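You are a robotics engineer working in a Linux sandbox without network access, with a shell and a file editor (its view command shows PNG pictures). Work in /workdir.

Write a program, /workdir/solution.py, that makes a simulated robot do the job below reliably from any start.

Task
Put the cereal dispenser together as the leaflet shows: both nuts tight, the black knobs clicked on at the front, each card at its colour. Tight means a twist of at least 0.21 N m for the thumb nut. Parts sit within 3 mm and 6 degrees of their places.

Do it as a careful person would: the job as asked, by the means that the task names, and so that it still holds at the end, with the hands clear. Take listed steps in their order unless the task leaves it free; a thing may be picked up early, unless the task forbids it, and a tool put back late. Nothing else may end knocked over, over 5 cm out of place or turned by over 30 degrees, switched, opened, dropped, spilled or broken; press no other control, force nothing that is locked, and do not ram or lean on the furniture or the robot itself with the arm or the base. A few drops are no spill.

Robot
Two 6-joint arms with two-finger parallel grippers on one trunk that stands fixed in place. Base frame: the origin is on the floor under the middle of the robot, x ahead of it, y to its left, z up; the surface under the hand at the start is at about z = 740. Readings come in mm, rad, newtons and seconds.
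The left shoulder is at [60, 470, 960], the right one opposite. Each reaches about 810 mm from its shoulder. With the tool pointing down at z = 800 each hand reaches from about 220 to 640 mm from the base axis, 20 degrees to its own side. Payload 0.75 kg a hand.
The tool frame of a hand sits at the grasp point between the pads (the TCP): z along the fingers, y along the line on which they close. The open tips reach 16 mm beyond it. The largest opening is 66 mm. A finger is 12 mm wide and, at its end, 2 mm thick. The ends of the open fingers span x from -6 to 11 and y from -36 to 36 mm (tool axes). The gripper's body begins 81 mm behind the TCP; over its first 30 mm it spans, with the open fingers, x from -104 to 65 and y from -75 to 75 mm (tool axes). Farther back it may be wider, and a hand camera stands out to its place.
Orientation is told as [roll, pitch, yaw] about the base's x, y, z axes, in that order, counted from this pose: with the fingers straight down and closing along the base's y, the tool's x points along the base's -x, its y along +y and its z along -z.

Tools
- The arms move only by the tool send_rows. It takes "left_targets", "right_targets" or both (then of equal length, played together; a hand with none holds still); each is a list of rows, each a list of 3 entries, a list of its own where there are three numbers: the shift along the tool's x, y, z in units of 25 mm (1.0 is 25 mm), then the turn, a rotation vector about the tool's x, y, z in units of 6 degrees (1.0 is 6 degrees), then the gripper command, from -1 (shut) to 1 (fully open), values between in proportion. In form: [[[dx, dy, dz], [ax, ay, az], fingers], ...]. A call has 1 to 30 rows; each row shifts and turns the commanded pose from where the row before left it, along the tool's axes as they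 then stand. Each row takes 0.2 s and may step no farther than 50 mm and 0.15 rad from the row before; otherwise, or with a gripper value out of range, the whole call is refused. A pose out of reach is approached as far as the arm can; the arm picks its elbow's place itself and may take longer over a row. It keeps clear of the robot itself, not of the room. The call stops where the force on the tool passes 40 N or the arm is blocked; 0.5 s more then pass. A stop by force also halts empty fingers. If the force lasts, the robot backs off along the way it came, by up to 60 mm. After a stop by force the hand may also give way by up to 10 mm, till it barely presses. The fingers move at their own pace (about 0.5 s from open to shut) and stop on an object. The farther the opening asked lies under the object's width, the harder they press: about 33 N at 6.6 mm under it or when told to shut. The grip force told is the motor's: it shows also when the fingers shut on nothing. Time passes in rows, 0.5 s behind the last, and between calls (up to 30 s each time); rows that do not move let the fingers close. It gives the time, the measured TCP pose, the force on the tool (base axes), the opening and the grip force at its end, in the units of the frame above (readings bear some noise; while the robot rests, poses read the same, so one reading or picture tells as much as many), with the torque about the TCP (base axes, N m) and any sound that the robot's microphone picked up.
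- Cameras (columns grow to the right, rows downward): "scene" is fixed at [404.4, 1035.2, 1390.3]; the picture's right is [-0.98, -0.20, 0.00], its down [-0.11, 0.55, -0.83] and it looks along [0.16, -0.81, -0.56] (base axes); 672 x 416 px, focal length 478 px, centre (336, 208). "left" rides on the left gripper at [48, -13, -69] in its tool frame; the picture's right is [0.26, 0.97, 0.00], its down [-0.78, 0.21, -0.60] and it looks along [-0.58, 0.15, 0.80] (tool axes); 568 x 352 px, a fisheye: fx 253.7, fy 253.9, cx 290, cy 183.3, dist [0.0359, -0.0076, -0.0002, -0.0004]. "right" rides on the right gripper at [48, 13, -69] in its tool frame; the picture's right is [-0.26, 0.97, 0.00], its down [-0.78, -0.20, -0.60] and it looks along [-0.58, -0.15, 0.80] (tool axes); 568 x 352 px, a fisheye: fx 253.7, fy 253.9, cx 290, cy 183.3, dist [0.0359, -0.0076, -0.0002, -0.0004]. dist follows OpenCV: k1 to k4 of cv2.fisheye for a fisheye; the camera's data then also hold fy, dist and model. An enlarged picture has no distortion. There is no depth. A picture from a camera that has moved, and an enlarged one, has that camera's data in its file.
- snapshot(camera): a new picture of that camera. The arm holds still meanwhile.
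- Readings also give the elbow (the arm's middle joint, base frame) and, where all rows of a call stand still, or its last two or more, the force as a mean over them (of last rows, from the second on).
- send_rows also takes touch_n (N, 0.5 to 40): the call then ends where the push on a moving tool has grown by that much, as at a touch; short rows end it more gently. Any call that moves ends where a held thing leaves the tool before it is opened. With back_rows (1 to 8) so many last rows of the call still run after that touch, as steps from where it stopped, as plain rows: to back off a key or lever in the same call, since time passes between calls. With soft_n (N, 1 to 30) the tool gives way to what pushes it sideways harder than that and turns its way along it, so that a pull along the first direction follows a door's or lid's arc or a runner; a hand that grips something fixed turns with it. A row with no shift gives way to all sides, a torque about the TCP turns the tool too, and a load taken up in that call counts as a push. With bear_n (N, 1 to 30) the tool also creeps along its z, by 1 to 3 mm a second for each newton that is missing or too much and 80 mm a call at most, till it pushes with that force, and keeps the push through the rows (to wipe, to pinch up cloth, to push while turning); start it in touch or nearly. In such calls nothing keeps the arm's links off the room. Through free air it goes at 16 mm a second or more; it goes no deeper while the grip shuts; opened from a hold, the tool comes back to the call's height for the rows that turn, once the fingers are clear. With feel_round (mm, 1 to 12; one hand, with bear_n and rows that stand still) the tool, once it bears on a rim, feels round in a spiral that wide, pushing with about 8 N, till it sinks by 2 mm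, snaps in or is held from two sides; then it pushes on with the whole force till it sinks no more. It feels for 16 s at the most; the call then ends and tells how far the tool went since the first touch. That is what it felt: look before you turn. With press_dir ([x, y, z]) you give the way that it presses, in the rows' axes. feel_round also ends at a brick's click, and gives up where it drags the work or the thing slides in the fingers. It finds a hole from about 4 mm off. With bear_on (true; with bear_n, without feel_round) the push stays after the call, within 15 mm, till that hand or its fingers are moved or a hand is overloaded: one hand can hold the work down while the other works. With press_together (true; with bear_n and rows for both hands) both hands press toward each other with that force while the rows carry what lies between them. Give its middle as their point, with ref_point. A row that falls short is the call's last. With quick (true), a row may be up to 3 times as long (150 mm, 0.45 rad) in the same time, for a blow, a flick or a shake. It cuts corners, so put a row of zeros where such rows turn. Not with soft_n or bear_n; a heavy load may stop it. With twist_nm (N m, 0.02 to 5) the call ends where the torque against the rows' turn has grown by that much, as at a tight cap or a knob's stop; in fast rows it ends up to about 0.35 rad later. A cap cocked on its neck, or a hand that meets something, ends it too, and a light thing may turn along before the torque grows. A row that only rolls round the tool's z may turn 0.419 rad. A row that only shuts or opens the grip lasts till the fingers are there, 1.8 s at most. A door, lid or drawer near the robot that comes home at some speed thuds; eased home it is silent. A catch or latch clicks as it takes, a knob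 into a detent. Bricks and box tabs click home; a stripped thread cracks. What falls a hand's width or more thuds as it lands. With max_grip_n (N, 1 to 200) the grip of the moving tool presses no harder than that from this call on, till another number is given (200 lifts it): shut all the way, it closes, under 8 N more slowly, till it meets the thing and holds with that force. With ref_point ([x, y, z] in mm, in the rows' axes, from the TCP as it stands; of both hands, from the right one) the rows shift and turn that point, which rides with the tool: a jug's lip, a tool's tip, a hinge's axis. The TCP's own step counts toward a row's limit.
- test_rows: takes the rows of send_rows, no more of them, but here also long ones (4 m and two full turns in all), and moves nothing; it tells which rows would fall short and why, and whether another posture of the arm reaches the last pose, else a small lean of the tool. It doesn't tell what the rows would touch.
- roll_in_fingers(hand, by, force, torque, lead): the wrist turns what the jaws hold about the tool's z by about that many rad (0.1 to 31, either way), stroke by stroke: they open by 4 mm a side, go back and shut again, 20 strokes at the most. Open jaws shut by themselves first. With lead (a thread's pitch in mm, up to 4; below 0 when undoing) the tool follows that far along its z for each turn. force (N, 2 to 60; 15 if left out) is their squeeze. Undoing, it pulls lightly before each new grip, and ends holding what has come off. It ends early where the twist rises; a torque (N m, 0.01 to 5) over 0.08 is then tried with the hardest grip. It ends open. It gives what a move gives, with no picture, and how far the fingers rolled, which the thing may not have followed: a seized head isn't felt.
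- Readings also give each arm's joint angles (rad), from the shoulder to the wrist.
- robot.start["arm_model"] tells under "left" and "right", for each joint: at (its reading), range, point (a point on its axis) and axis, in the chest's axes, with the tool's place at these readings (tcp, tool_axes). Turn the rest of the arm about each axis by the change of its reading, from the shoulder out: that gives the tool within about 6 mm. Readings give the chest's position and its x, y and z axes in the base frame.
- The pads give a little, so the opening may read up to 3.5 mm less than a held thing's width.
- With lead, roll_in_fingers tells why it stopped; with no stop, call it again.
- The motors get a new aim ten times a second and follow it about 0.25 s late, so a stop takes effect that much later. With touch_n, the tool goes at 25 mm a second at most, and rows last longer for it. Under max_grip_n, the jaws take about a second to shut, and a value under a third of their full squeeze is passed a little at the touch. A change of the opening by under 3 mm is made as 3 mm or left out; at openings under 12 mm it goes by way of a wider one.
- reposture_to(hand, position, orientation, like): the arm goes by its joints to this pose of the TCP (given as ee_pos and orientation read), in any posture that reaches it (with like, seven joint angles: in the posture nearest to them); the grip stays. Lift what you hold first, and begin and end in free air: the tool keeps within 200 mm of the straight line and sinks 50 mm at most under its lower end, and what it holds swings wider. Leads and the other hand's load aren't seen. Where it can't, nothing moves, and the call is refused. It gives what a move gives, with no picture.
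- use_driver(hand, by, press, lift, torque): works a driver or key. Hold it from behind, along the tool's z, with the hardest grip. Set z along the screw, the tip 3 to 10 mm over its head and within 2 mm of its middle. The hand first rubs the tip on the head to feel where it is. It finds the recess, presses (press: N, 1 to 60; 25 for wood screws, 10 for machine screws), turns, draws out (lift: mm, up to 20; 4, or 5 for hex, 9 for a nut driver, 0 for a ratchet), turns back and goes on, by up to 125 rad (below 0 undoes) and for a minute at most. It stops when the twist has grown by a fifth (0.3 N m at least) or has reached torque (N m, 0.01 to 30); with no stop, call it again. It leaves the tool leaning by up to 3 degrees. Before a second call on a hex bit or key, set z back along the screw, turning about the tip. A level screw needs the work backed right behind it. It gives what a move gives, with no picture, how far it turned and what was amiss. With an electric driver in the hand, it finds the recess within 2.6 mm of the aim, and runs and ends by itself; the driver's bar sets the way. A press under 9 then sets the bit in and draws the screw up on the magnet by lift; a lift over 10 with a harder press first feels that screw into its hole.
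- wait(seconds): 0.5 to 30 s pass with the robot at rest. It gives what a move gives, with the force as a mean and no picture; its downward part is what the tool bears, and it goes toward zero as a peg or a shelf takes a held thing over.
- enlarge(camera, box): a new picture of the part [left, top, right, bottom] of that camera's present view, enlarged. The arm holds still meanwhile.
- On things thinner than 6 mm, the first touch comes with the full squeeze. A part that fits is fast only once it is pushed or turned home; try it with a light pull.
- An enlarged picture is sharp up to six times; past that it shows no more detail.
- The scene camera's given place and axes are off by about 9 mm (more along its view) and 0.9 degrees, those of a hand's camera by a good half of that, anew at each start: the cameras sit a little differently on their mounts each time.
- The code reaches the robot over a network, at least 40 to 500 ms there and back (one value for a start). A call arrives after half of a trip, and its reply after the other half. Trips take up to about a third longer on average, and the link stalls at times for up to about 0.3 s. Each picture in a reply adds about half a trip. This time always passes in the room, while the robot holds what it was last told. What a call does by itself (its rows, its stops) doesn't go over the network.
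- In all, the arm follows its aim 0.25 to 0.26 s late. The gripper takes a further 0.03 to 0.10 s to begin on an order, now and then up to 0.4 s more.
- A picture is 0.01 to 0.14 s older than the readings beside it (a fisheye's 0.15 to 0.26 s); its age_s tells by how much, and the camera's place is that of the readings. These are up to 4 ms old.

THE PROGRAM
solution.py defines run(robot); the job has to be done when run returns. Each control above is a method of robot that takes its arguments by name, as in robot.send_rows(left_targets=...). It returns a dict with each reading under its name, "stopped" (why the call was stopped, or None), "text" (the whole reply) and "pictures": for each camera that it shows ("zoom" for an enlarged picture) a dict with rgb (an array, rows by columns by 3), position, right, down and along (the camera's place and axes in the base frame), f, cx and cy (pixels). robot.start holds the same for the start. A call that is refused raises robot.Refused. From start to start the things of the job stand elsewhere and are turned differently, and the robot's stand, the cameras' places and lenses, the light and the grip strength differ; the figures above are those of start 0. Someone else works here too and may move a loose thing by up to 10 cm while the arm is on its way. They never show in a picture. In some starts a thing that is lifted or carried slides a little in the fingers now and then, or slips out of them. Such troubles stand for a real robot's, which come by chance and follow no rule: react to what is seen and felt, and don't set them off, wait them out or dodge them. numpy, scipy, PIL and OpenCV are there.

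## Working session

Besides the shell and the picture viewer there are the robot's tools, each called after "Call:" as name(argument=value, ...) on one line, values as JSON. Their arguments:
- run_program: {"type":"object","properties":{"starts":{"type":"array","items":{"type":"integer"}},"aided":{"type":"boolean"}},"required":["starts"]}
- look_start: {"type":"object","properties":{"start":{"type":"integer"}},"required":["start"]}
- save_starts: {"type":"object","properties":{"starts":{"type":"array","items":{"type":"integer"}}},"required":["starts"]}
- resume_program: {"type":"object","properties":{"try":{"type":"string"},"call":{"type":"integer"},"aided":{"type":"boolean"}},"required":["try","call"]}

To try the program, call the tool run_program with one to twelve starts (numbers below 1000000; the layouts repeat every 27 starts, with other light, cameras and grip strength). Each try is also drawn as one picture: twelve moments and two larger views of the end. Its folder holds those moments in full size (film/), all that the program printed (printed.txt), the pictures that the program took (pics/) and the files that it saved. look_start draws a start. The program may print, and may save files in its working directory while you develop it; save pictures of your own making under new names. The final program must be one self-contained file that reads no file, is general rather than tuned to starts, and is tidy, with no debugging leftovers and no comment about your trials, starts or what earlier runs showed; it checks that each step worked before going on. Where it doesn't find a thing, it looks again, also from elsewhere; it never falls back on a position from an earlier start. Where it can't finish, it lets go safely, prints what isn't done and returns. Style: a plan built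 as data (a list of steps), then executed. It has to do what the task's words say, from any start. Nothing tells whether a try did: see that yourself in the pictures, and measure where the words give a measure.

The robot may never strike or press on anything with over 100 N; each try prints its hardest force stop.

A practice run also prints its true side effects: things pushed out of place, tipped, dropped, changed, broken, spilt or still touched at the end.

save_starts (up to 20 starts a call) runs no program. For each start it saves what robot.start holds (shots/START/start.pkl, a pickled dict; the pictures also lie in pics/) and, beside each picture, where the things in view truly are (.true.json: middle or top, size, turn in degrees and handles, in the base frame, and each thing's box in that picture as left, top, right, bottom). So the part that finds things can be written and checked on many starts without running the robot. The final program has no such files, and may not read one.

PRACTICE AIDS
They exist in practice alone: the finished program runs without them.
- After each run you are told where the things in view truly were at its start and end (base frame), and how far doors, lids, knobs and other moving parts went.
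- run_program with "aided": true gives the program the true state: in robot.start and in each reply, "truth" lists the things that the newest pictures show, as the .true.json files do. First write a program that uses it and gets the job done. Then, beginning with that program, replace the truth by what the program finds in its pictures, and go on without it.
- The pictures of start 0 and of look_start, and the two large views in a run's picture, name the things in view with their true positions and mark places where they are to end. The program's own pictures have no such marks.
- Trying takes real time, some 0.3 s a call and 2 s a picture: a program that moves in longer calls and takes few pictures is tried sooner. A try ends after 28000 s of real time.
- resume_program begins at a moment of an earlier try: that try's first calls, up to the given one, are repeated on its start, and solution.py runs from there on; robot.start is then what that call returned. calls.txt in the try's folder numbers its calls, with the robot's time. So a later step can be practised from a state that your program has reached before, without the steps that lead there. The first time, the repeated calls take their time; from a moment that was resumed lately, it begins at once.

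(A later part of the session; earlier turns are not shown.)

```bash
cd /workdir; ls -la . src dev; cat src/a_geometry.py src/b_shapes.py
```

```text
.:
total 44
drwxr-xr-x  8 agent agent 4096 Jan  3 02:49 .
drwxr-xr-x 22 root  root  4096 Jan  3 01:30 ..
drwxr-xr-x  3 agent agent 4096 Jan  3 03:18 dev
-rw-r--r--  1 agent agent 1686 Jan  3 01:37 lay.py
-rw-r--r--  1 agent agent  525 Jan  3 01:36 mont.py
drwxr-xr-x  2 agent agent 4096 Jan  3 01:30 pics
drwxr-xr-x 20 agent agent 4096 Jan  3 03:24 runs
drwxr-xr-x 42 agent agent 4096 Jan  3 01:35 shots
-rw-r--r--  1 agent agent  845 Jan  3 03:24 solution.py
drwxr-xr-x  2 agent agent 4096 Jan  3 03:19 src
drwxr-xr-x  3 agent agent 4096 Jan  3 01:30 start0

dev:
total 164
drwxr-xr-x 3 agent agent  4096 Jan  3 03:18 .
drwxr-xr-x 8 agent agent  4096 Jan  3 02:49 ..
drwxr-xr-x 2 agent agent  4096 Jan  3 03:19 __pycache__
-rw-r--r-- 1 agent agent  4223 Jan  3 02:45 base.py
-rw-r--r-- 1 agent agent 51504 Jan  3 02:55 calib.pkl
-rw-r--r-- 1 agent agent  2098 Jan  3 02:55 calib.py
-rw-r--r-- 1 agent agent  1662 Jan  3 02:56 calib2.py
-rw-r--r-- 1 agent agent   857 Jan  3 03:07 fing.py
-rw-r--r-- 1 agent agent  1315 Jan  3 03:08 fing2.py
-rw-r--r-- 1 agent agent  1782 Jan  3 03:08 fing3.py
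-rw-r--r-- 1 agent agent  3889 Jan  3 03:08 fing4.py
-rw-r--r-- 1 agent agent   892 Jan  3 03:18 fkfit.py
-rw-r--r-- 1 agent agent   917 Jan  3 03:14 hy.py
-rw-r--r-- 1 agent agent   328 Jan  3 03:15 hy2.py
-rw-r--r-- 1 agent agent  1704 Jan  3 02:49 lay.py
-rw-r--r-- 1 agent agent   669 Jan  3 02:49 lib.py
-rw-r--r-- 1 agent agent  3999 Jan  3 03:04 m8.py
-rw-r--r-- 1 agent agent   893 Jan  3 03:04 m8b.py
-rw-r--r-- 1 agent agent   911 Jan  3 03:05 m8c.py
-rw-r--r-- 1 agent agent  1279 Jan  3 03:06 m8d.py
-rw-r--r-- 1 agent agent   504 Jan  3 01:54 meas.py
-rw-r--r-- 1 agent agent  3650 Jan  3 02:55 measure.py
-rw-r--r-- 1 agent agent  5583 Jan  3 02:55 pmodels.py
-rw-r--r-- 1 agent agent   618 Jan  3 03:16 rect.py
-rw-r--r-- 1 agent agent   671 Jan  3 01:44 show.py
-rw-r--r-- 1 agent agent   340 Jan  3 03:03 v8.py
-rw-r--r-- 1 agent agent   711 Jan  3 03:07 vf.py

src:
total 56
drwxr-xr-x 2 agent agent  4096 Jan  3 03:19 .
drwxr-xr-x 8 agent agent  4096 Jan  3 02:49 ..
-rw-r--r-- 1 agent agent  2776 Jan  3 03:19 a_geometry.py
-rw-r--r-- 1 agent agent  4587 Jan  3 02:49 b_shapes.py
-rw-r--r-- 1 agent agent  7111 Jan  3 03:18 c_parts.py
-rw-r--r-- 1 agent agent 13267 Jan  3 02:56 d_vision.py
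-rw-r--r-- 1 agent agent 10787 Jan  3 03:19 e_arm.py
import functools
import itertools
import math
from dataclasses import dataclass

import cv2
import numpy as np
from scipy.spatial import ConvexHull
from scipy.spatial.transform import Rotation

cv2.setNumThreads(1)

# ------------------------------------------------------------------------------------------------
# Geometry. Lengths are in mm, angles in rad, poses are 4 x 4 matrices.
# ------------------------------------------------------------------------------------------------

TABLE = 740.0
DEG = math.pi / 180
UP = np.array([0.0, 0.0, 1.0])
norm = np.linalg.norm


def rx(a):
    c, s = math.cos(a), math.sin(a)
    return np.array([[1, 0, 0], [0, c, -s], [0, s, c]])


def ry(a):
    c, s = math.cos(a), math.sin(a)
    return np.array([[c, 0, s], [0, 1, 0], [-s, 0, c]])


def rz(a):
    c, s = math.cos(a), math.sin(a)
    return np.array([[c, -s, 0], [s, c, 0], [0, 0, 1]])


def rot(vector):
    return cv2.Rodrigues(np.asarray(vector, float))[0]


def rotvec(R):
    return Rotation.from_matrix(R).as_rotvec()


def pose(p=(0, 0, 0), R=None):
    T = np.eye(4)
    T[:3, 3] = p
    if R is not None:
        T[:3, :3] = R
    return T


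def inv(T):
    return pose(-T[:3, :3].T @ T[:3, 3], T[:3, :3].T)


def apply(T, points):
    return np.asarray(points, float) @ T[:3, :3].T + T[:3, 3]


def shifted(T, by):
    return pose(by) @ T


def on_table(x, y, yaw):
    return pose((x, y, TABLE), rz(yaw))


def yaw_of(T):
    return math.atan2(T[1, 0] - T[0, 1], T[0, 0] + T[1, 1])


def wrap(a, period=2 * math.pi):
    return (a + period / 2) % period - period / 2


def unit(v):
    return np.asarray(v, float) / (norm(v) + 1e-12)


def angle_between(a, b):
    return math.acos(min(1.0, max(-1.0, float(unit(a) @ unit(b)))))


def skew(v):
    return np.array([[0, -v[2], v[1]], [v[2], 0, -v[0]], [-v[1], v[0], 0]])


def motion(twist, pivot):
    """The rigid motion that turns by twist[3:] about the pivot and shifts by twist[:3]."""
    R = rot(twist[3:])
    return pose(pivot - R @ pivot + twist[:3], R)


def twist_of(D, pivot):
    return np.r_[apply(D, pivot) - pivot, rotvec(D[:3, :3])]


def carry(T, pivot):
    """The matrix that takes a small twist in the axes of T to one about the pivot."""
    R = T[:3, :3]
    return np.block([[R, skew(T[:3, 3] - pivot) @ R], [np.zeros((3, 3)), R]])


def spread(T, shift, turn, pivot):
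    """Covariance about the pivot for standard deviations (mm, degrees) given in the axes of T."""
    A = carry(T, pivot) * np.r_[np.broadcast_to(shift, 3), np.broadcast_to(turn, 3) * DEG]
    return A @ A.T


def blend(A, B, share):
    D = inv(A) @ B
    return A @ pose(D[:3, 3] * share, rot(rotvec(D[:3, :3]) * share))


def apart(A, B):
    return norm(A[:3, 3] - B[:3, 3]), norm(rotvec(A[:3, :3].T @ B[:3, :3]))
# ------------------------------------------------------------------------------------------------
# Shapes: the edges that a camera sees, and convex solids for hiding and for clearance.
# ------------------------------------------------------------------------------------------------


def rect(hx, hy, z, x=0.0, y=0.0):
    return np.array([[x + hx, y + hy, z], [x - hx, y + hy, z], [x - hx, y - hy, z], [x + hx, y - hy, z]], float)


def circle(centre, r, axis=UP, n=24):
    u = unit(np.cross(axis, [0.0, 1.0, 0.0] if abs(axis[1]) < 0.9 else [1.0, 0.0, 0.0]))
    v = np.cross(axis, u)
    a = np.arange(n)[:, None] * 2 * math.pi / n
    return np.asarray(centre, float) + r * (np.cos(a) * u + np.sin(a) * v)


class Shape:
    FACES = 12

    def __init__(self, clear=False):
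        self.clear = clear
        self.edges, self.rods, self.hulls, self.outline = [], [], [], []
        self._planes = None

    def line(self, a, b):
        self.edges.append((a, b))

    def loop(self, points, outline=False):
        sides = list(zip(points, np.roll(points, -1, 0)))
        self.edges += sides
        if outline:
            self.outline += sides

    def ring(self, centre, r, axis=UP, outline=False):
        self.loop(circle(centre, r * 1.006, axis), outline)

    def solid(self, *point_sets):
        self.hulls.append(np.vstack(point_sets))

    def block(self, x0, x1, y0, y1, z0, z1):
        self.solid(list(itertools.product((x0, x1), (y0, y1), (z0, z1))))

    def sides(self, low, high):
        self.edges += list(zip(low, high))

    def rod(self, a, b, r):
        a, b = np.array(a, float), np.array(b, float)
        self.rods.append((a, b, r))
        self.solid(circle(a, r, unit(b - a), 10), circle(b, r, unit(b - a), 10))

    def frame(self, hx, hy, holes, z0, z1, y=0.0):
        """A plate with a row of holes (x, half length, y, half width) through it."""
        ends = [-hx] + [e for h in holes for e in (h[0] - h[1], h[0] + h[1])] + [hx]
        for x0, x1 in zip(ends[::2], ends[1::2]):
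            self.block(x0, x1, y - hy, y + hy, z0, z1)
        self.block(-hx, hx, y - hy, holes[0][2] - holes[0][3], z0, z1)
        self.block(-hx, hx, holes[0][2] + holes[0][3], y + hy, z0, z1)

    def segments(self, eye):
        """All edges as (n, 2, 3), with the outlines of the rods as seen from the eye."""
        found = list(self.edges)
        for a, b, r in self.rods:
            axis = unit(b - a)
            out = eye - a - axis * ((eye - a) @ axis)
            c = min(0.999, r / (norm(out) + 1e-9))
            for s in (-1, 1):
                offset = r * (c * unit(out) + s * math.sqrt(1 - c * c) * np.cross(axis, unit(out)))
                found.append((a + offset, b + offset))
        return np.array(found, float).reshape(-1, 2, 3)

    @property
    def planes(self):
        """(solids, faces, 4): a point is inside a solid where all of n . x + d are negative."""
        if self._planes is None:
            faces = [np.unique(ConvexHull(h).equations.round(4), axis=0) for h in self.hulls]
            most = max(len(f) for f in faces)
            self._planes = np.array([np.vstack([f] + [f[:1]] * (most - len(f))) for f in faces], np.float32)
            self.corners = np.vstack(self.hulls)
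            self.low, self.high = self.corners.min(0), self.corners.max(0)
            self.middle, self.radius = (self.low + self.high) / 2, norm(self.high - self.low) / 2
        return self._planes

    def hides(self, eye, points, margin):
        """Which points lie behind or in a solid that is grown by the margin."""
        planes = self.planes
        rays = points - eye
        length = norm(rays, axis=1)
        along = np.clip(rays @ (self.middle - eye) / length ** 2, 0, 1)
        near = norm(eye + rays * along[:, None] - self.middle, axis=1) < self.radius + abs(margin)
        hidden = np.zeros(len(points), bool)
        if near.any():
            start = (planes[..., :3] @ eye + planes[..., 3] - margin).astype(np.float32)[..., None]
            rate = planes[..., :3] @ rays[near].T.astype(np.float32) + np.float32(1e-9)
            cross = -start / rate
            enter = np.where(rate < 0, cross, 0).max(1)
            leave = np.where(rate > 0, cross, 1).min(1)
            hidden[near] = ((enter < leave) & (enter < 1) & (leave > 0)).any(0)
        return hidden

    def distance(self, points):
        """A lower bound of each point's distance from the solids, negative inside."""
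        planes = self.planes
        return (planes[..., :3] @ points.T.astype(np.float32) + planes[..., 3:]).max(1).min(0)
```

```bash
cd /workdir; cat src/c_parts.py src/d_vision.py
```

```text
# ------------------------------------------------------------------------------------------------
# The kit. Each part's frame lies under its middle as it rests on the table; -y is its front.
# ------------------------------------------------------------------------------------------------

STATION, POST, AXIS = 58.0, 125.0, 20.0     # the stand's two stations and posts, and their y
POST_TOP, STUD_TOP = 107.0, 132.5
BRIDGE_TOP = POST_TOP + 12
CHUTE_FOOT = BRIDGE_TOP - 24
SHAFT_Z = CHUTE_FOOT + 55
HOPPER_FOOT = CHUTE_FOOT + 84 - 10
FORWARD = np.array([0.0, 1.0, 0.0])


def stand_shape():
    s = Shape()
    s.loop(rect(143, 65, 0))
    s.loop(rect(143, 17.5, 18, 0, -47.5))
    s.line((-143, 65, 12), (143, 65, 12))
    s.loop(rect(101, 29, 12, 0, AXIS), True)
    s.loop(rect(101, 29, 6, 0, AXIS))
    s.outline += list(zip(rect(143, 65, 12), np.roll(rect(143, 65, 12), -1, 0)))
    s.block(-143, 143, -65, 65, 0, 6)
    s.frame(143, 65, [(0, 101, AXIS, 29)], 0, 12)
    s.block(-143, 143, -65, -30, 0, 18)
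    for k in (-1, 1):
        s.line((k * 143, -30, 12), (k * 143, 65, 12))
        s.line((k * 143, 65, 0), (k * 143, 65, 12))
        s.line((k * 143, -65, 0), (k * 143, -65, 18))
        s.loop(rect(28.6, 2.5, 18, k * STATION, -50))
        s.loop(np.array([(k * STATION + x, -65.2, z) for x, z in ((-28, 3), (28, 3), (28, 15), (-28, 15))]))
        for r, low, high in ((9, 12, POST_TOP), (4, POST_TOP, STUD_TOP)):
            s.rod((k * POST, AXIS, low), (k * POST, AXIS, high), r)
            s.ring((k * POST, AXIS, high), r if r > 4 else 3.4)
        s.ring((k * POST, AXIS, 12), 9)
    return s


def pan_shape():
    s = Shape()
    s.loop(rect(99.5, 27.5, 18), True)
    s.loop(rect(100, 28, 1.5))
    s.loop(rect(97.3, 25.3, 2.8))
    s.frame(100, 28, [(0, 98.5, 0, 26.5)], 0.5, 17.6)
    return s


def bridge_shape():
    s = Shape()
    for half, x in (((141, 29.5), 0), ((23, 23), -STATION), ((23, 23), STATION)):
        low, high = rect(*half, 0, x), rect(*half, 12, x)
        s.loop(high, True)
        s.loop(low)
        s.sides(low, high)
    for k in (-1, 1):
        s.ring((k * POST, 0, 12), 4.6)
    s.frame(141, 29.5, [(k * STATION, 23, 0, 23) for k in (-1, 1)], 0, 12)
    return s


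def box_shape(hx, hy, height):
    s = Shape()
    low, high = rect(hx, hy, 0), rect(hx, hy, height)
    s.loop(high, True)
    s.loop(low)
    s.sides(low, high)
    s.solid(low, high)
    return s


def full_rack_shape():
    s = box_shape(40, 42, 16)
    for k in (-1, 1):
        low, high = rect(28, 2, 16, 0, k * 24), rect(28, 2, 47, 0, k * 24)
        s.loop(high, True)
        s.loop(low)
        s.sides(low, high)
        s.solid(low, high)
    return s


def nut_shape():
    s = Shape()
    for r, low, high in ((8.3, 0, 5), (14.2, 5, 15)):
        s.rod((0, 0, low), (0, 0, high), r)
        s.ring((0, 0, low), r)
    s.ring((0, 0, 15), 14.2, outline=True)
    s.ring((0, 0, 15), 4.1, outline=True)
    return s


def chute_shape():
    s = Shape()
    for k in (-1, 1):
        for r in (29, 26):
            top = [((k * r, -r, 84), (k * r, r, 84))] + [((m * 5.5, k * r, 84), (m * r, k * r, 84)) for m in (-1, 1)]
            s.edges += top + [((m * 5.5, k * r, 84), (m * 5.5, k * r, 50)) for m in (-1, 1)]
            s.outline += top
            s.line((-5.5, k * r, 50), (5.5, k * r, 50))
        s.block(k * 26, k * 29, -29, 29, 24, 84)
        s.block(-29, 29, k * 26, k * 29, 24, 50)
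        for m in (-1, 1):
            s.block(m * 5.5, m * 29, k * 26, k * 29, 24, 84)
            s.line((m * 5.5, k * 26, 84), (m * 5.5, k * 29, 84))
    s.loop(rect(28.8, 28.8, 24))
    s.loop(rect(29, 29, 27.8))
    s.loop(rect(20.2, 20.2, 0))
    s.sides(rect(29, 29, 24), rect(29, 29, 84))
    s.solid(rect(20.2, 20.2, 0), rect(22.5, 22.5, 12), rect(22.5, 22.5, 24))
    s.block(-29, 29, -29, 29, 24, 28)
    return s


def wheel_shape():
    s = Shape()
    for a, b in ((-40.5, -14.5), (33.2, 40.5)):
        s.rod((0, a, 20), (0, b, 20), 5)
    for y in (-40.5, 40.5):
        s.ring((0, y, 20), 4.6, FORWARD)
    for k in range(6):
        T = pose((0, 0, 20), ry(k * math.pi / 3))
        faces = [apply(T, [(5, -14.5, t), (22.4, -14.5, t), (22.4, 33.2, t), (5, 33.2, t)]) for t in (-1.3, 1.3)]
        for face in faces:
            s.sides(face[:-1], face[1:])
        s.solid(*faces, apply(T, [(0, -14.5, 0), (0, 33.2, 0)]))
    for k in (-1, 1):
        corners = [(k * 5, -14.5, 20), (k * 22.4, -14.5, 20), (k * 22.4, 33.2, 20), (k * 5, 33.2, 20)]
        s.outline += list(zip(corners, corners[1:]))
        s.outline += [((k * 5, -40, 20), (k * 5, -14.5, 20)), ((k * 11.2, -14.5, 39), (k * 11.2, 33.2, 39))]
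    return s


def knob_shape():
    s = Shape()
    s.rod((0, 0, 0), (0, 0, 20.5), 16.2)
    s.ring((0, 0, 20.5), 16.2, outline=True)
    s.ring((0, 0, 0), 16.2)
    s.ring((0, 0, 22), 14.9)
    return s


def hopper_shape():
    s = Shape(clear=True)
    for half, z, outline in ((48, 98, True), (45, 98, True), (32.4, 0, True), (26.3, 10, True), (29.3, 10, False)):
        s.loop(rect(half, half, z), outline)
    s.sides(rect(47.2, 47.2, 45), rect(47.2, 47.2, 98))
    s.sides(rect(29.2, 29.2, 11.3), rect(47.2, 47.2, 45))
    s.sides(rect(31.6, 31.6, 0), rect(31.6, 31.6, 11.3))
    s.frame(48, 48, [(0, 45, 0, 45)], 45, 98)
    s.solid(rect(32.4, 32.4, 0), rect(32.4, 32.4, 12), rect(48, 48, 45))
    return s


def lid_shape():
    s = Shape()
    s.loop(rect(50, 50, 10.9), True)
    s.loop(rect(50, 50, 7.7))
    s.loop(rect(43.5, 43.5, 0))
    s.block(-50, 50, -50, 50, 7.7, 10.9)
    s.block(-43.5, 43.5, -43.5, 43.5, 0, 7.7)
    for r, low, high in ((7.9, 10.9, 18.7), (11.8, 18.7, 31.6)):
        s.rod((0, 0, low), (0, 0, high), r)
        s.ring((0, 0, low), r)
    s.ring((0, 0, 31.6), 11.8, outline=True)
    return s


def leaflet_shape():
    s = Shape()
    low, high = [(-213, 0, 2), (213, 0, 2)], [(213, 172, 245), (-213, 172, 245)]
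    s.loop(np.array(low + high, float))
    s.outline += [(low[0], low[1]), (high[0], high[1])]
    s.solid(low, high, [(213, 230, 0), (-213, 230, 0)])
    return s


def table_shape():
    s = Shape(clear=True)
    s.loop(rect(605, 350, 0), True)
    s.block(-605, 605, -350, 350, -30, 0)
    return s


@dataclass(eq=False)
class Kind:
    name: str
    shape: Shape
    period: float       # the turn about its upright after which it looks the same; 0 if it is round
    count: int


STAND = Kind("stand", stand_shape(), 2 * math.pi, 1)
BRIDGE = Kind("bridge", bridge_shape(), math.pi, 1)
PAN = Kind("pan", pan_shape(), math.pi, 1)
FULL_RACK = Kind("rack", full_rack_shape(), math.pi, 1)
RACK = Kind("rack", box_shape(40, 42, 16), math.pi, 1)
CARD = Kind("card", box_shape(28, 2, 42), 2 * math.pi, 2)
NUT = Kind("nut", nut_shape(), 0, 2)
CHUTE = Kind("chute", chute_shape(), math.pi, 2)
WHEEL = Kind("wheel", wheel_shape(), 2 * math.pi, 2)
KNOB = Kind("knob", knob_shape(), 0, 2)
HOPPER = Kind("hopper", hopper_shape(), math.pi / 2, 2)
LID = Kind("lid", lid_shape(), math.pi / 2, 2)
LEAFLET = Kind("leaflet", leaflet_shape(), 2 * math.pi, 1)
DESK = Kind("table", table_shape(), math.pi, 1)
# ------------------------------------------------------------------------------------------------
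# Vision: find shapes on the table, and fit their edges to pictures.
# ------------------------------------------------------------------------------------------------


class View:
    """A picture with its camera's pose T. Blinds are (shape, pose in the camera's frame)."""

    def __init__(self, picture, T=None, blinds=()):
        self.picture, self.blinds = picture, list(blinds)
        self.rgb = np.ascontiguousarray(picture["rgb"])
        self.height, self.width = self.rgb.shape[:2]
        u, _, v = np.linalg.svd(np.array([picture[k] for k in ("right", "down", "along")]).T)
        self.told = pose(picture["position"], u @ v)
        self.T = self.told if T is None else T
        self.f, self.fisheye = float(picture["f"]), picture.get("model") == "fisheye"
        self.levels = {}

    def tones(self, level=0):
        """The picture on a scale that lifts dark tones, smoothed for steps of 2 ** level pixels."""
        if level not in self.levels:
            if level == 0:
                self.levels[0] = cv2.GaussianBlur(np.log(self.rgb.astype(np.float32) + 22), (0, 0), 0.7)
            else:
                self.levels[level] = cv2.GaussianBlur(self.tones(), (0, 0), 0.5 * 2 ** level)
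        return self.levels[level]

    def project(self, points):
        c = (np.asarray(points, float) - self.T[:3, 3]) @ self.T[:3, :3]
        p = self.picture
        if self.fisheye:
            r = np.hypot(c[..., 0], c[..., 1]) + 1e-9
            t = np.arctan2(r, c[..., 2])
            k = p["dist"]
            s = t * (1 + t * t * (k[0] + t * t * (k[1] + t * t * (k[2] + t * t * k[3])))) / r
            s = np.where(t < 1.06, s, 1e3)
            return np.stack([p["f"] * s * c[..., 0] + p["cx"], p["fy"] * s * c[..., 1] + p["cy"]], -1) - PIXEL
        z = np.maximum(c[..., 2], 1e-3)
        return np.stack([self.f * c[..., 0] / z + p["cx"], self.f * c[..., 1] / z + p["cy"]], -1)

    def inside(self, uv, border=3):
        return ((uv[..., 0] > border) & (uv[..., 0] < self.width - 1 - border)
                & (uv[..., 1] > border) & (uv[..., 1] < self.height - 1 - border))

    def sees(self, points, own=(), others=()):
        """Which points are in the picture and not hidden by these (shape, pose) pairs."""
        seen = self.inside(self.project(points))
        blinds = [(shape, self.T @ T, 1.5) for shape, T in self.blinds]
        for shape, T, margin in [(*o, -0.35) for o in own] + blinds + [(*o, 0.8) for o in others]:
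            if seen.any() and not shape.clear:
                back = inv(T)
                seen[seen] = ~shape.hides(apply(back, self.T[:3, 3]), apply(back, points[seen]), margin)
        return seen

    def read(self, image, uv):
        flat = np.clip(uv, -1e4, 1e4).reshape(-1, uv.shape[-2], 2).astype(np.float32)
        got = cv2.remap(image, flat, None, cv2.INTER_LINEAR, borderMode=cv2.BORDER_REPLICATE)
        return got.reshape(uv.shape[:-1] + image.shape[2:])

    def colour(self, points, others=()):
        """The median colour at those of the points that can be seen, or None."""
        points = points[self.sees(points, others=others)]
        return np.median(self.read(self.rgb, self.project(points)), 0) if len(points) else None

    def edge_points(self, bodies, others, most):
        """Points spread evenly over the visible edges, with the edges' directions."""
        eye = self.T[:3, 3]
        ends = np.concatenate([apply(T, shape.segments(apply(inv(T), eye))) for shape, T in bodies])
        steps = np.linspace(0, 1, 9)[None, :, None]
        fine = ends[:, :1] + (ends[:, 1:] - ends[:, :1]) * steps
        uv = self.project(fine)
        pixels = np.minimum(norm(np.diff(uv, axis=1), axis=2), 300)
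        pixels *= self.inside(uv[:, 1:], -60) | self.inside(uv[:, :-1], -60)
        total = np.cumsum(pixels.ravel())
        if total[-1] < 30:
            return np.zeros((0, 3)), np.zeros((0, 3))
        marks = np.arange(1.5, total[-1], max(3.0, total[-1] / most))
        piece = np.searchsorted(total, marks)
        share = 1 - (total[piece] - marks) / pixels.ravel()[piece]
        edge = piece // 8
        way = ends[edge, 1] - ends[edge, 0]
        points = ends[edge, 0] + way * ((piece % 8 + share) / 8)[:, None]
        seen = self.sees(points, bodies, others)
        return points[seen], (way / norm(way, axis=1, keepdims=True))[seen]

    def gauge(self, points, ways, pivot):
        """Pixels, edge normals, and how far each point moves along its normal with a twist."""
        uv = self.project(points)
        slope = np.stack([self.project(points + 0.05 * e) - uv for e in np.eye(3)], 2) / 0.05
        tangent = np.einsum("nij,nj->ni", slope, ways)
        tangent /= norm(tangent, axis=1, keepdims=True) + 1e-9
        normal = tangent[:, ::-1] * [1, -1]
        pull = np.clip(np.einsum("ni,nij->nj", normal, slope), -60, 60)
        return uv, normal, np.c_[pull, np.cross(points - pivot, pull)]

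    def crossings(self, uv, normal, reach, level, keep=5):
        """The strongest picture edges along each normal: their offsets (pixels) and strengths."""
        step = 2 ** level
        k = np.arange(-reach - 2, reach + 3) * step
        tangent = normal[:, ::-1] * [-1, 1]
        line = uv[:, None] + k[None, :, None] * normal[:, None]
        rows = [self.read(self.tones(level), line + s * step * tangent[:, None]) for s in (-2, -1, 0, 1, 2)]
        mean = sum(rows) / 5
        across = norm(mean[:, 2:] - mean[:, :-2], axis=2)
        lengthwise = norm(rows[4] + rows[3] - rows[1] - rows[0], axis=2)[:, 1:-1] / 3
        a, b, c = across[:, :-2], across[:, 1:-1], across[:, 2:]
        backdrop = cv2.blur(across, (11, 1))[:, 1:-1]
        power = np.maximum(0, np.minimum(b - 1.6 * lengthwise[:, 1:-1], 2 * (b - 0.8 * backdrop)) - 0.004)
        strength = power / (power + 0.03) * ((b > a) & (b >= c) & self.inside(line[:, 2:-2], 1))
        offset = k[2:-2] + step * np.clip((a - c) / (2 * (a - 2 * b + c) - 1e-9), -0.5, 0.5)
        best = np.argsort(-strength, axis=1)[:, :keep]
        return np.take_along_axis(offset, best, 1), np.take_along_axis(strength, best, 1)


PIXEL = 0.5


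@dataclass
class Fit:
    move: np.ndarray        # the rigid motion that lays the bodies onto the pictures
    info: np.ndarray        # what the pictures alone tell about a twist about the pivot
    twist: np.ndarray       # the twist that the pictures alone ask for, times info
    match: float            # mean strength of the picture edges right under the model's edges
    count: int              # how many edge points were looked at


def fit(views, bodies, pivot, cov, others=(), most=700, starts=24):
    """Move the bodies (shape, pose) as one, within the covariance, onto the pictures' edges."""
    rng = np.random.default_rng(1)
    values, vectors = np.linalg.eigh(cov)
    root = vectors * np.sqrt(np.maximum(values, 1e-12))
    z = np.zeros(6)
    scale = 1.0
    for stage in range(4):
        move = motion(root @ z, pivot)
        placed = [(shape, move @ T) for shape, T in bodies]
        parts = []
        for view in views:
            points, ways = view.edge_points(placed, others, most if stage else most * 2 // 3)
            if len(points) < 6:
                continue
            uv, normal, J = view.gauge(points, ways, apply(move, pivot))
            doubt = scale * float(np.percentile(norm(J @ root, axis=1), 70))
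            wanted = 2.8 * doubt + 3 if stage < 2 else 5
            level = int(np.clip(math.ceil(math.log2(wanted / 30)), 0, 3))
            offset, strength = view.crossings(uv, normal, int(min(40, wanted / 2 ** level + 2)), level)
            blur = np.hypot(0.8 * 2 ** level, 0.22 * norm(J[:, :3], axis=1))
            parts.append((J, offset, strength, blur, np.full(len(J), doubt)))
        if not parts:
            return Fit(np.eye(4), np.zeros((6, 6)), np.zeros(6), 0.0, 0)
        J, offset, strength, blur, doubt = (np.concatenate(p) for p in zip(*parts))
        G = J @ root
        share = min(0.25, 60 / len(J))

        def assign(steps, width):
            miss = (offset - (steps @ G.T)[..., None]).astype(np.float32)
            return miss, strength * np.exp(-0.5 * (miss / width[:, None].astype(np.float32)) ** 2)

        def worth(steps, width):
            return share * assign(steps, width)[1].max(2).sum(1) - 0.25 * ((steps + z) ** 2).sum(1)

        steps = np.zeros((1, 6))
        widths = [1.6 * blur, blur, blur, blur]
        if stage < 2:
            wide = np.maximum(0.3 * doubt, 1.5 * blur)
            trials = rng.normal(size=(12 * starts, 6)) * scale * rng.uniform(0.4, 1.3, (12 * starts, 1))
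            steps = np.vstack([steps, trials[np.argsort(-worth(trials, wide))[:starts >> stage]]])
            widths = [wide ** (1 - t) * blur ** t for t in (0, 0, 0.2, 0.4, 0.6, 0.8, 1, 1)]
        for width in widths:
            miss, near = assign(steps, width)
            near = near ** 2
            total = near.sum(2)
            pull = (near * miss).sum(2) / (total + 1e-9)
            weight = share * total / (total + 0.05) / width ** 2
            H = np.einsum("mn,ni,nj->mij", weight, G, G, optimize=True) + np.eye(6)
            steps = steps + 1.3 * np.linalg.solve(H, ((weight * pull) @ G - steps - z)[..., None])[..., 0]
        best = steps[np.argmax(worth(steps, blur))]
        z = z + best
        scale *= 0.35
    info = (J.T * weight[0]) @ J
    twist = root @ z
    match = float(assign(best[None], blur)[1].max(2).mean())
    return Fit(motion(twist, pivot), info, info @ twist + np.linalg.pinv(root.T) @ z, match, len(J))


def edge_field(views, xs, ys, z):
    """Edges on the level plane at height z, as strength times exp(2i direction), and where seen."""
    grid = np.stack([*np.meshgrid(xs, ys), np.full((len(ys), len(xs)), z)], -1)
    field, seen = np.zeros(grid.shape[:2], np.complex64), np.zeros(grid.shape[:2], np.float32)
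    for view in views:
        uv = view.project(grid)
        valid = view.inside(uv)
        if valid.sum() < 50:
            continue
        for shape, T in view.blinds:
            back = inv(view.T @ T)
            coarse = grid[::4, ::4]
            hidden = shape.hides(apply(back, view.T[:3, 3]), apply(back, coarse.reshape(-1, 3)), 2.0)
            hidden = cv2.dilate(hidden.reshape(coarse.shape[:2]).astype(np.uint8), np.ones((2, 2), np.uint8))
            valid &= ~np.kron(hidden, np.ones((4, 4), np.uint8))[:len(ys), :len(xs)].astype(bool)
        pixels = (xs[1] - xs[0]) * view.f / norm(grid[len(ys) // 2, len(xs) // 2] - view.T[:3, 3])
        image = view.read(view.tones(int(np.clip(round(math.log2(pixels)), 0, 2))), uv)
        slope = (cv2.Sobel(image, cv2.CV_32F, 1, 0) + 1j * cv2.Sobel(image, cv2.CV_32F, 0, 1)) / 4
        square = (slope * slope).sum(2)
        size = np.sqrt(np.abs(square))
        power = np.maximum(0, size - 0.9 * cv2.blur(size, (7, 7)) - 0.002)
        field += valid * square / (size * size + 1e-9) * power / (power + 0.02)
        seen += valid
    field /= np.maximum(seen, 1)
    return np.dstack([field.real, field.imag]).astype(np.float32), seen > 0


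def search(views, shape, window, period, count, cell=2.0):
    """The likeliest upright poses of the shape on the table within (x0, x1, y0, y1), best first."""
    ends = np.array(shape.outline, float)
    reach = norm(ends[..., :2], axis=2).max()
    pad = int(reach / cell) + 2
    xs = np.arange(window[0] - pad * cell, window[1] + pad * cell, cell)
    ys = np.arange(window[2] - pad * cell, window[3] + pad * cell, cell)
    length = norm(ends[:, 1] - ends[:, 0], axis=1)
    marks = np.linspace(0, length.sum(), 90, endpoint=False) + length.sum() / 180
    edge = np.searchsorted(np.cumsum(length), marks)
    way = (ends[edge, 1] - ends[edge, 0]) / length[edge, None]
    points = ends[edge, 1] - way * (np.cumsum(length)[edge] - marks)[:, None]
    heights = points[:, 2].round()
    fields = {}
    for z in np.unique(heights):
        field = cv2.GaussianBlur(edge_field(views, xs, ys, TABLE + z)[0], (0, 0), 0.9)
        fields[z] = [np.ascontiguousarray(field[..., k]) for k in (0, 1)]
    rows, columns = len(ys) - 2 * pad, len(xs) - 2 * pad
    best, best_yaw = np.full((rows, columns), -1e9, np.float32), np.zeros((rows, columns), np.float32)
    turns = max(1, math.ceil(period * reach / (2.6 * cell)))
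    for yaw in np.arange(turns) * period / turns:
        total = np.zeros((rows, columns), np.float32)
        cells = np.rint(points @ rz(yaw).T / cell).astype(int) + pad
        phase = 2 * (np.arctan2(way[:, 1], way[:, 0]) + yaw) + math.pi
        for (i, j, _), z, a in zip(cells, heights, phase):
            for part, factor in zip(fields[z], (math.cos(a), math.sin(a))):
                cv2.scaleAdd(part[j:j + rows, i:i + columns], factor, total, total)
        best_yaw[total > best] = yaw
        best = np.maximum(best, total)
    found = []
    for _ in range(count):
        j, i = np.unravel_index(np.argmax(best), best.shape)
        found.append((float(best[j, i]) / len(points), on_table(xs[i + pad], ys[j + pad], float(best_yaw[j, i]))))
        cv2.circle(best, (int(i), int(j)), int(max(6, 0.3 * reach) / cell), -1e9, -1)
    return found
```

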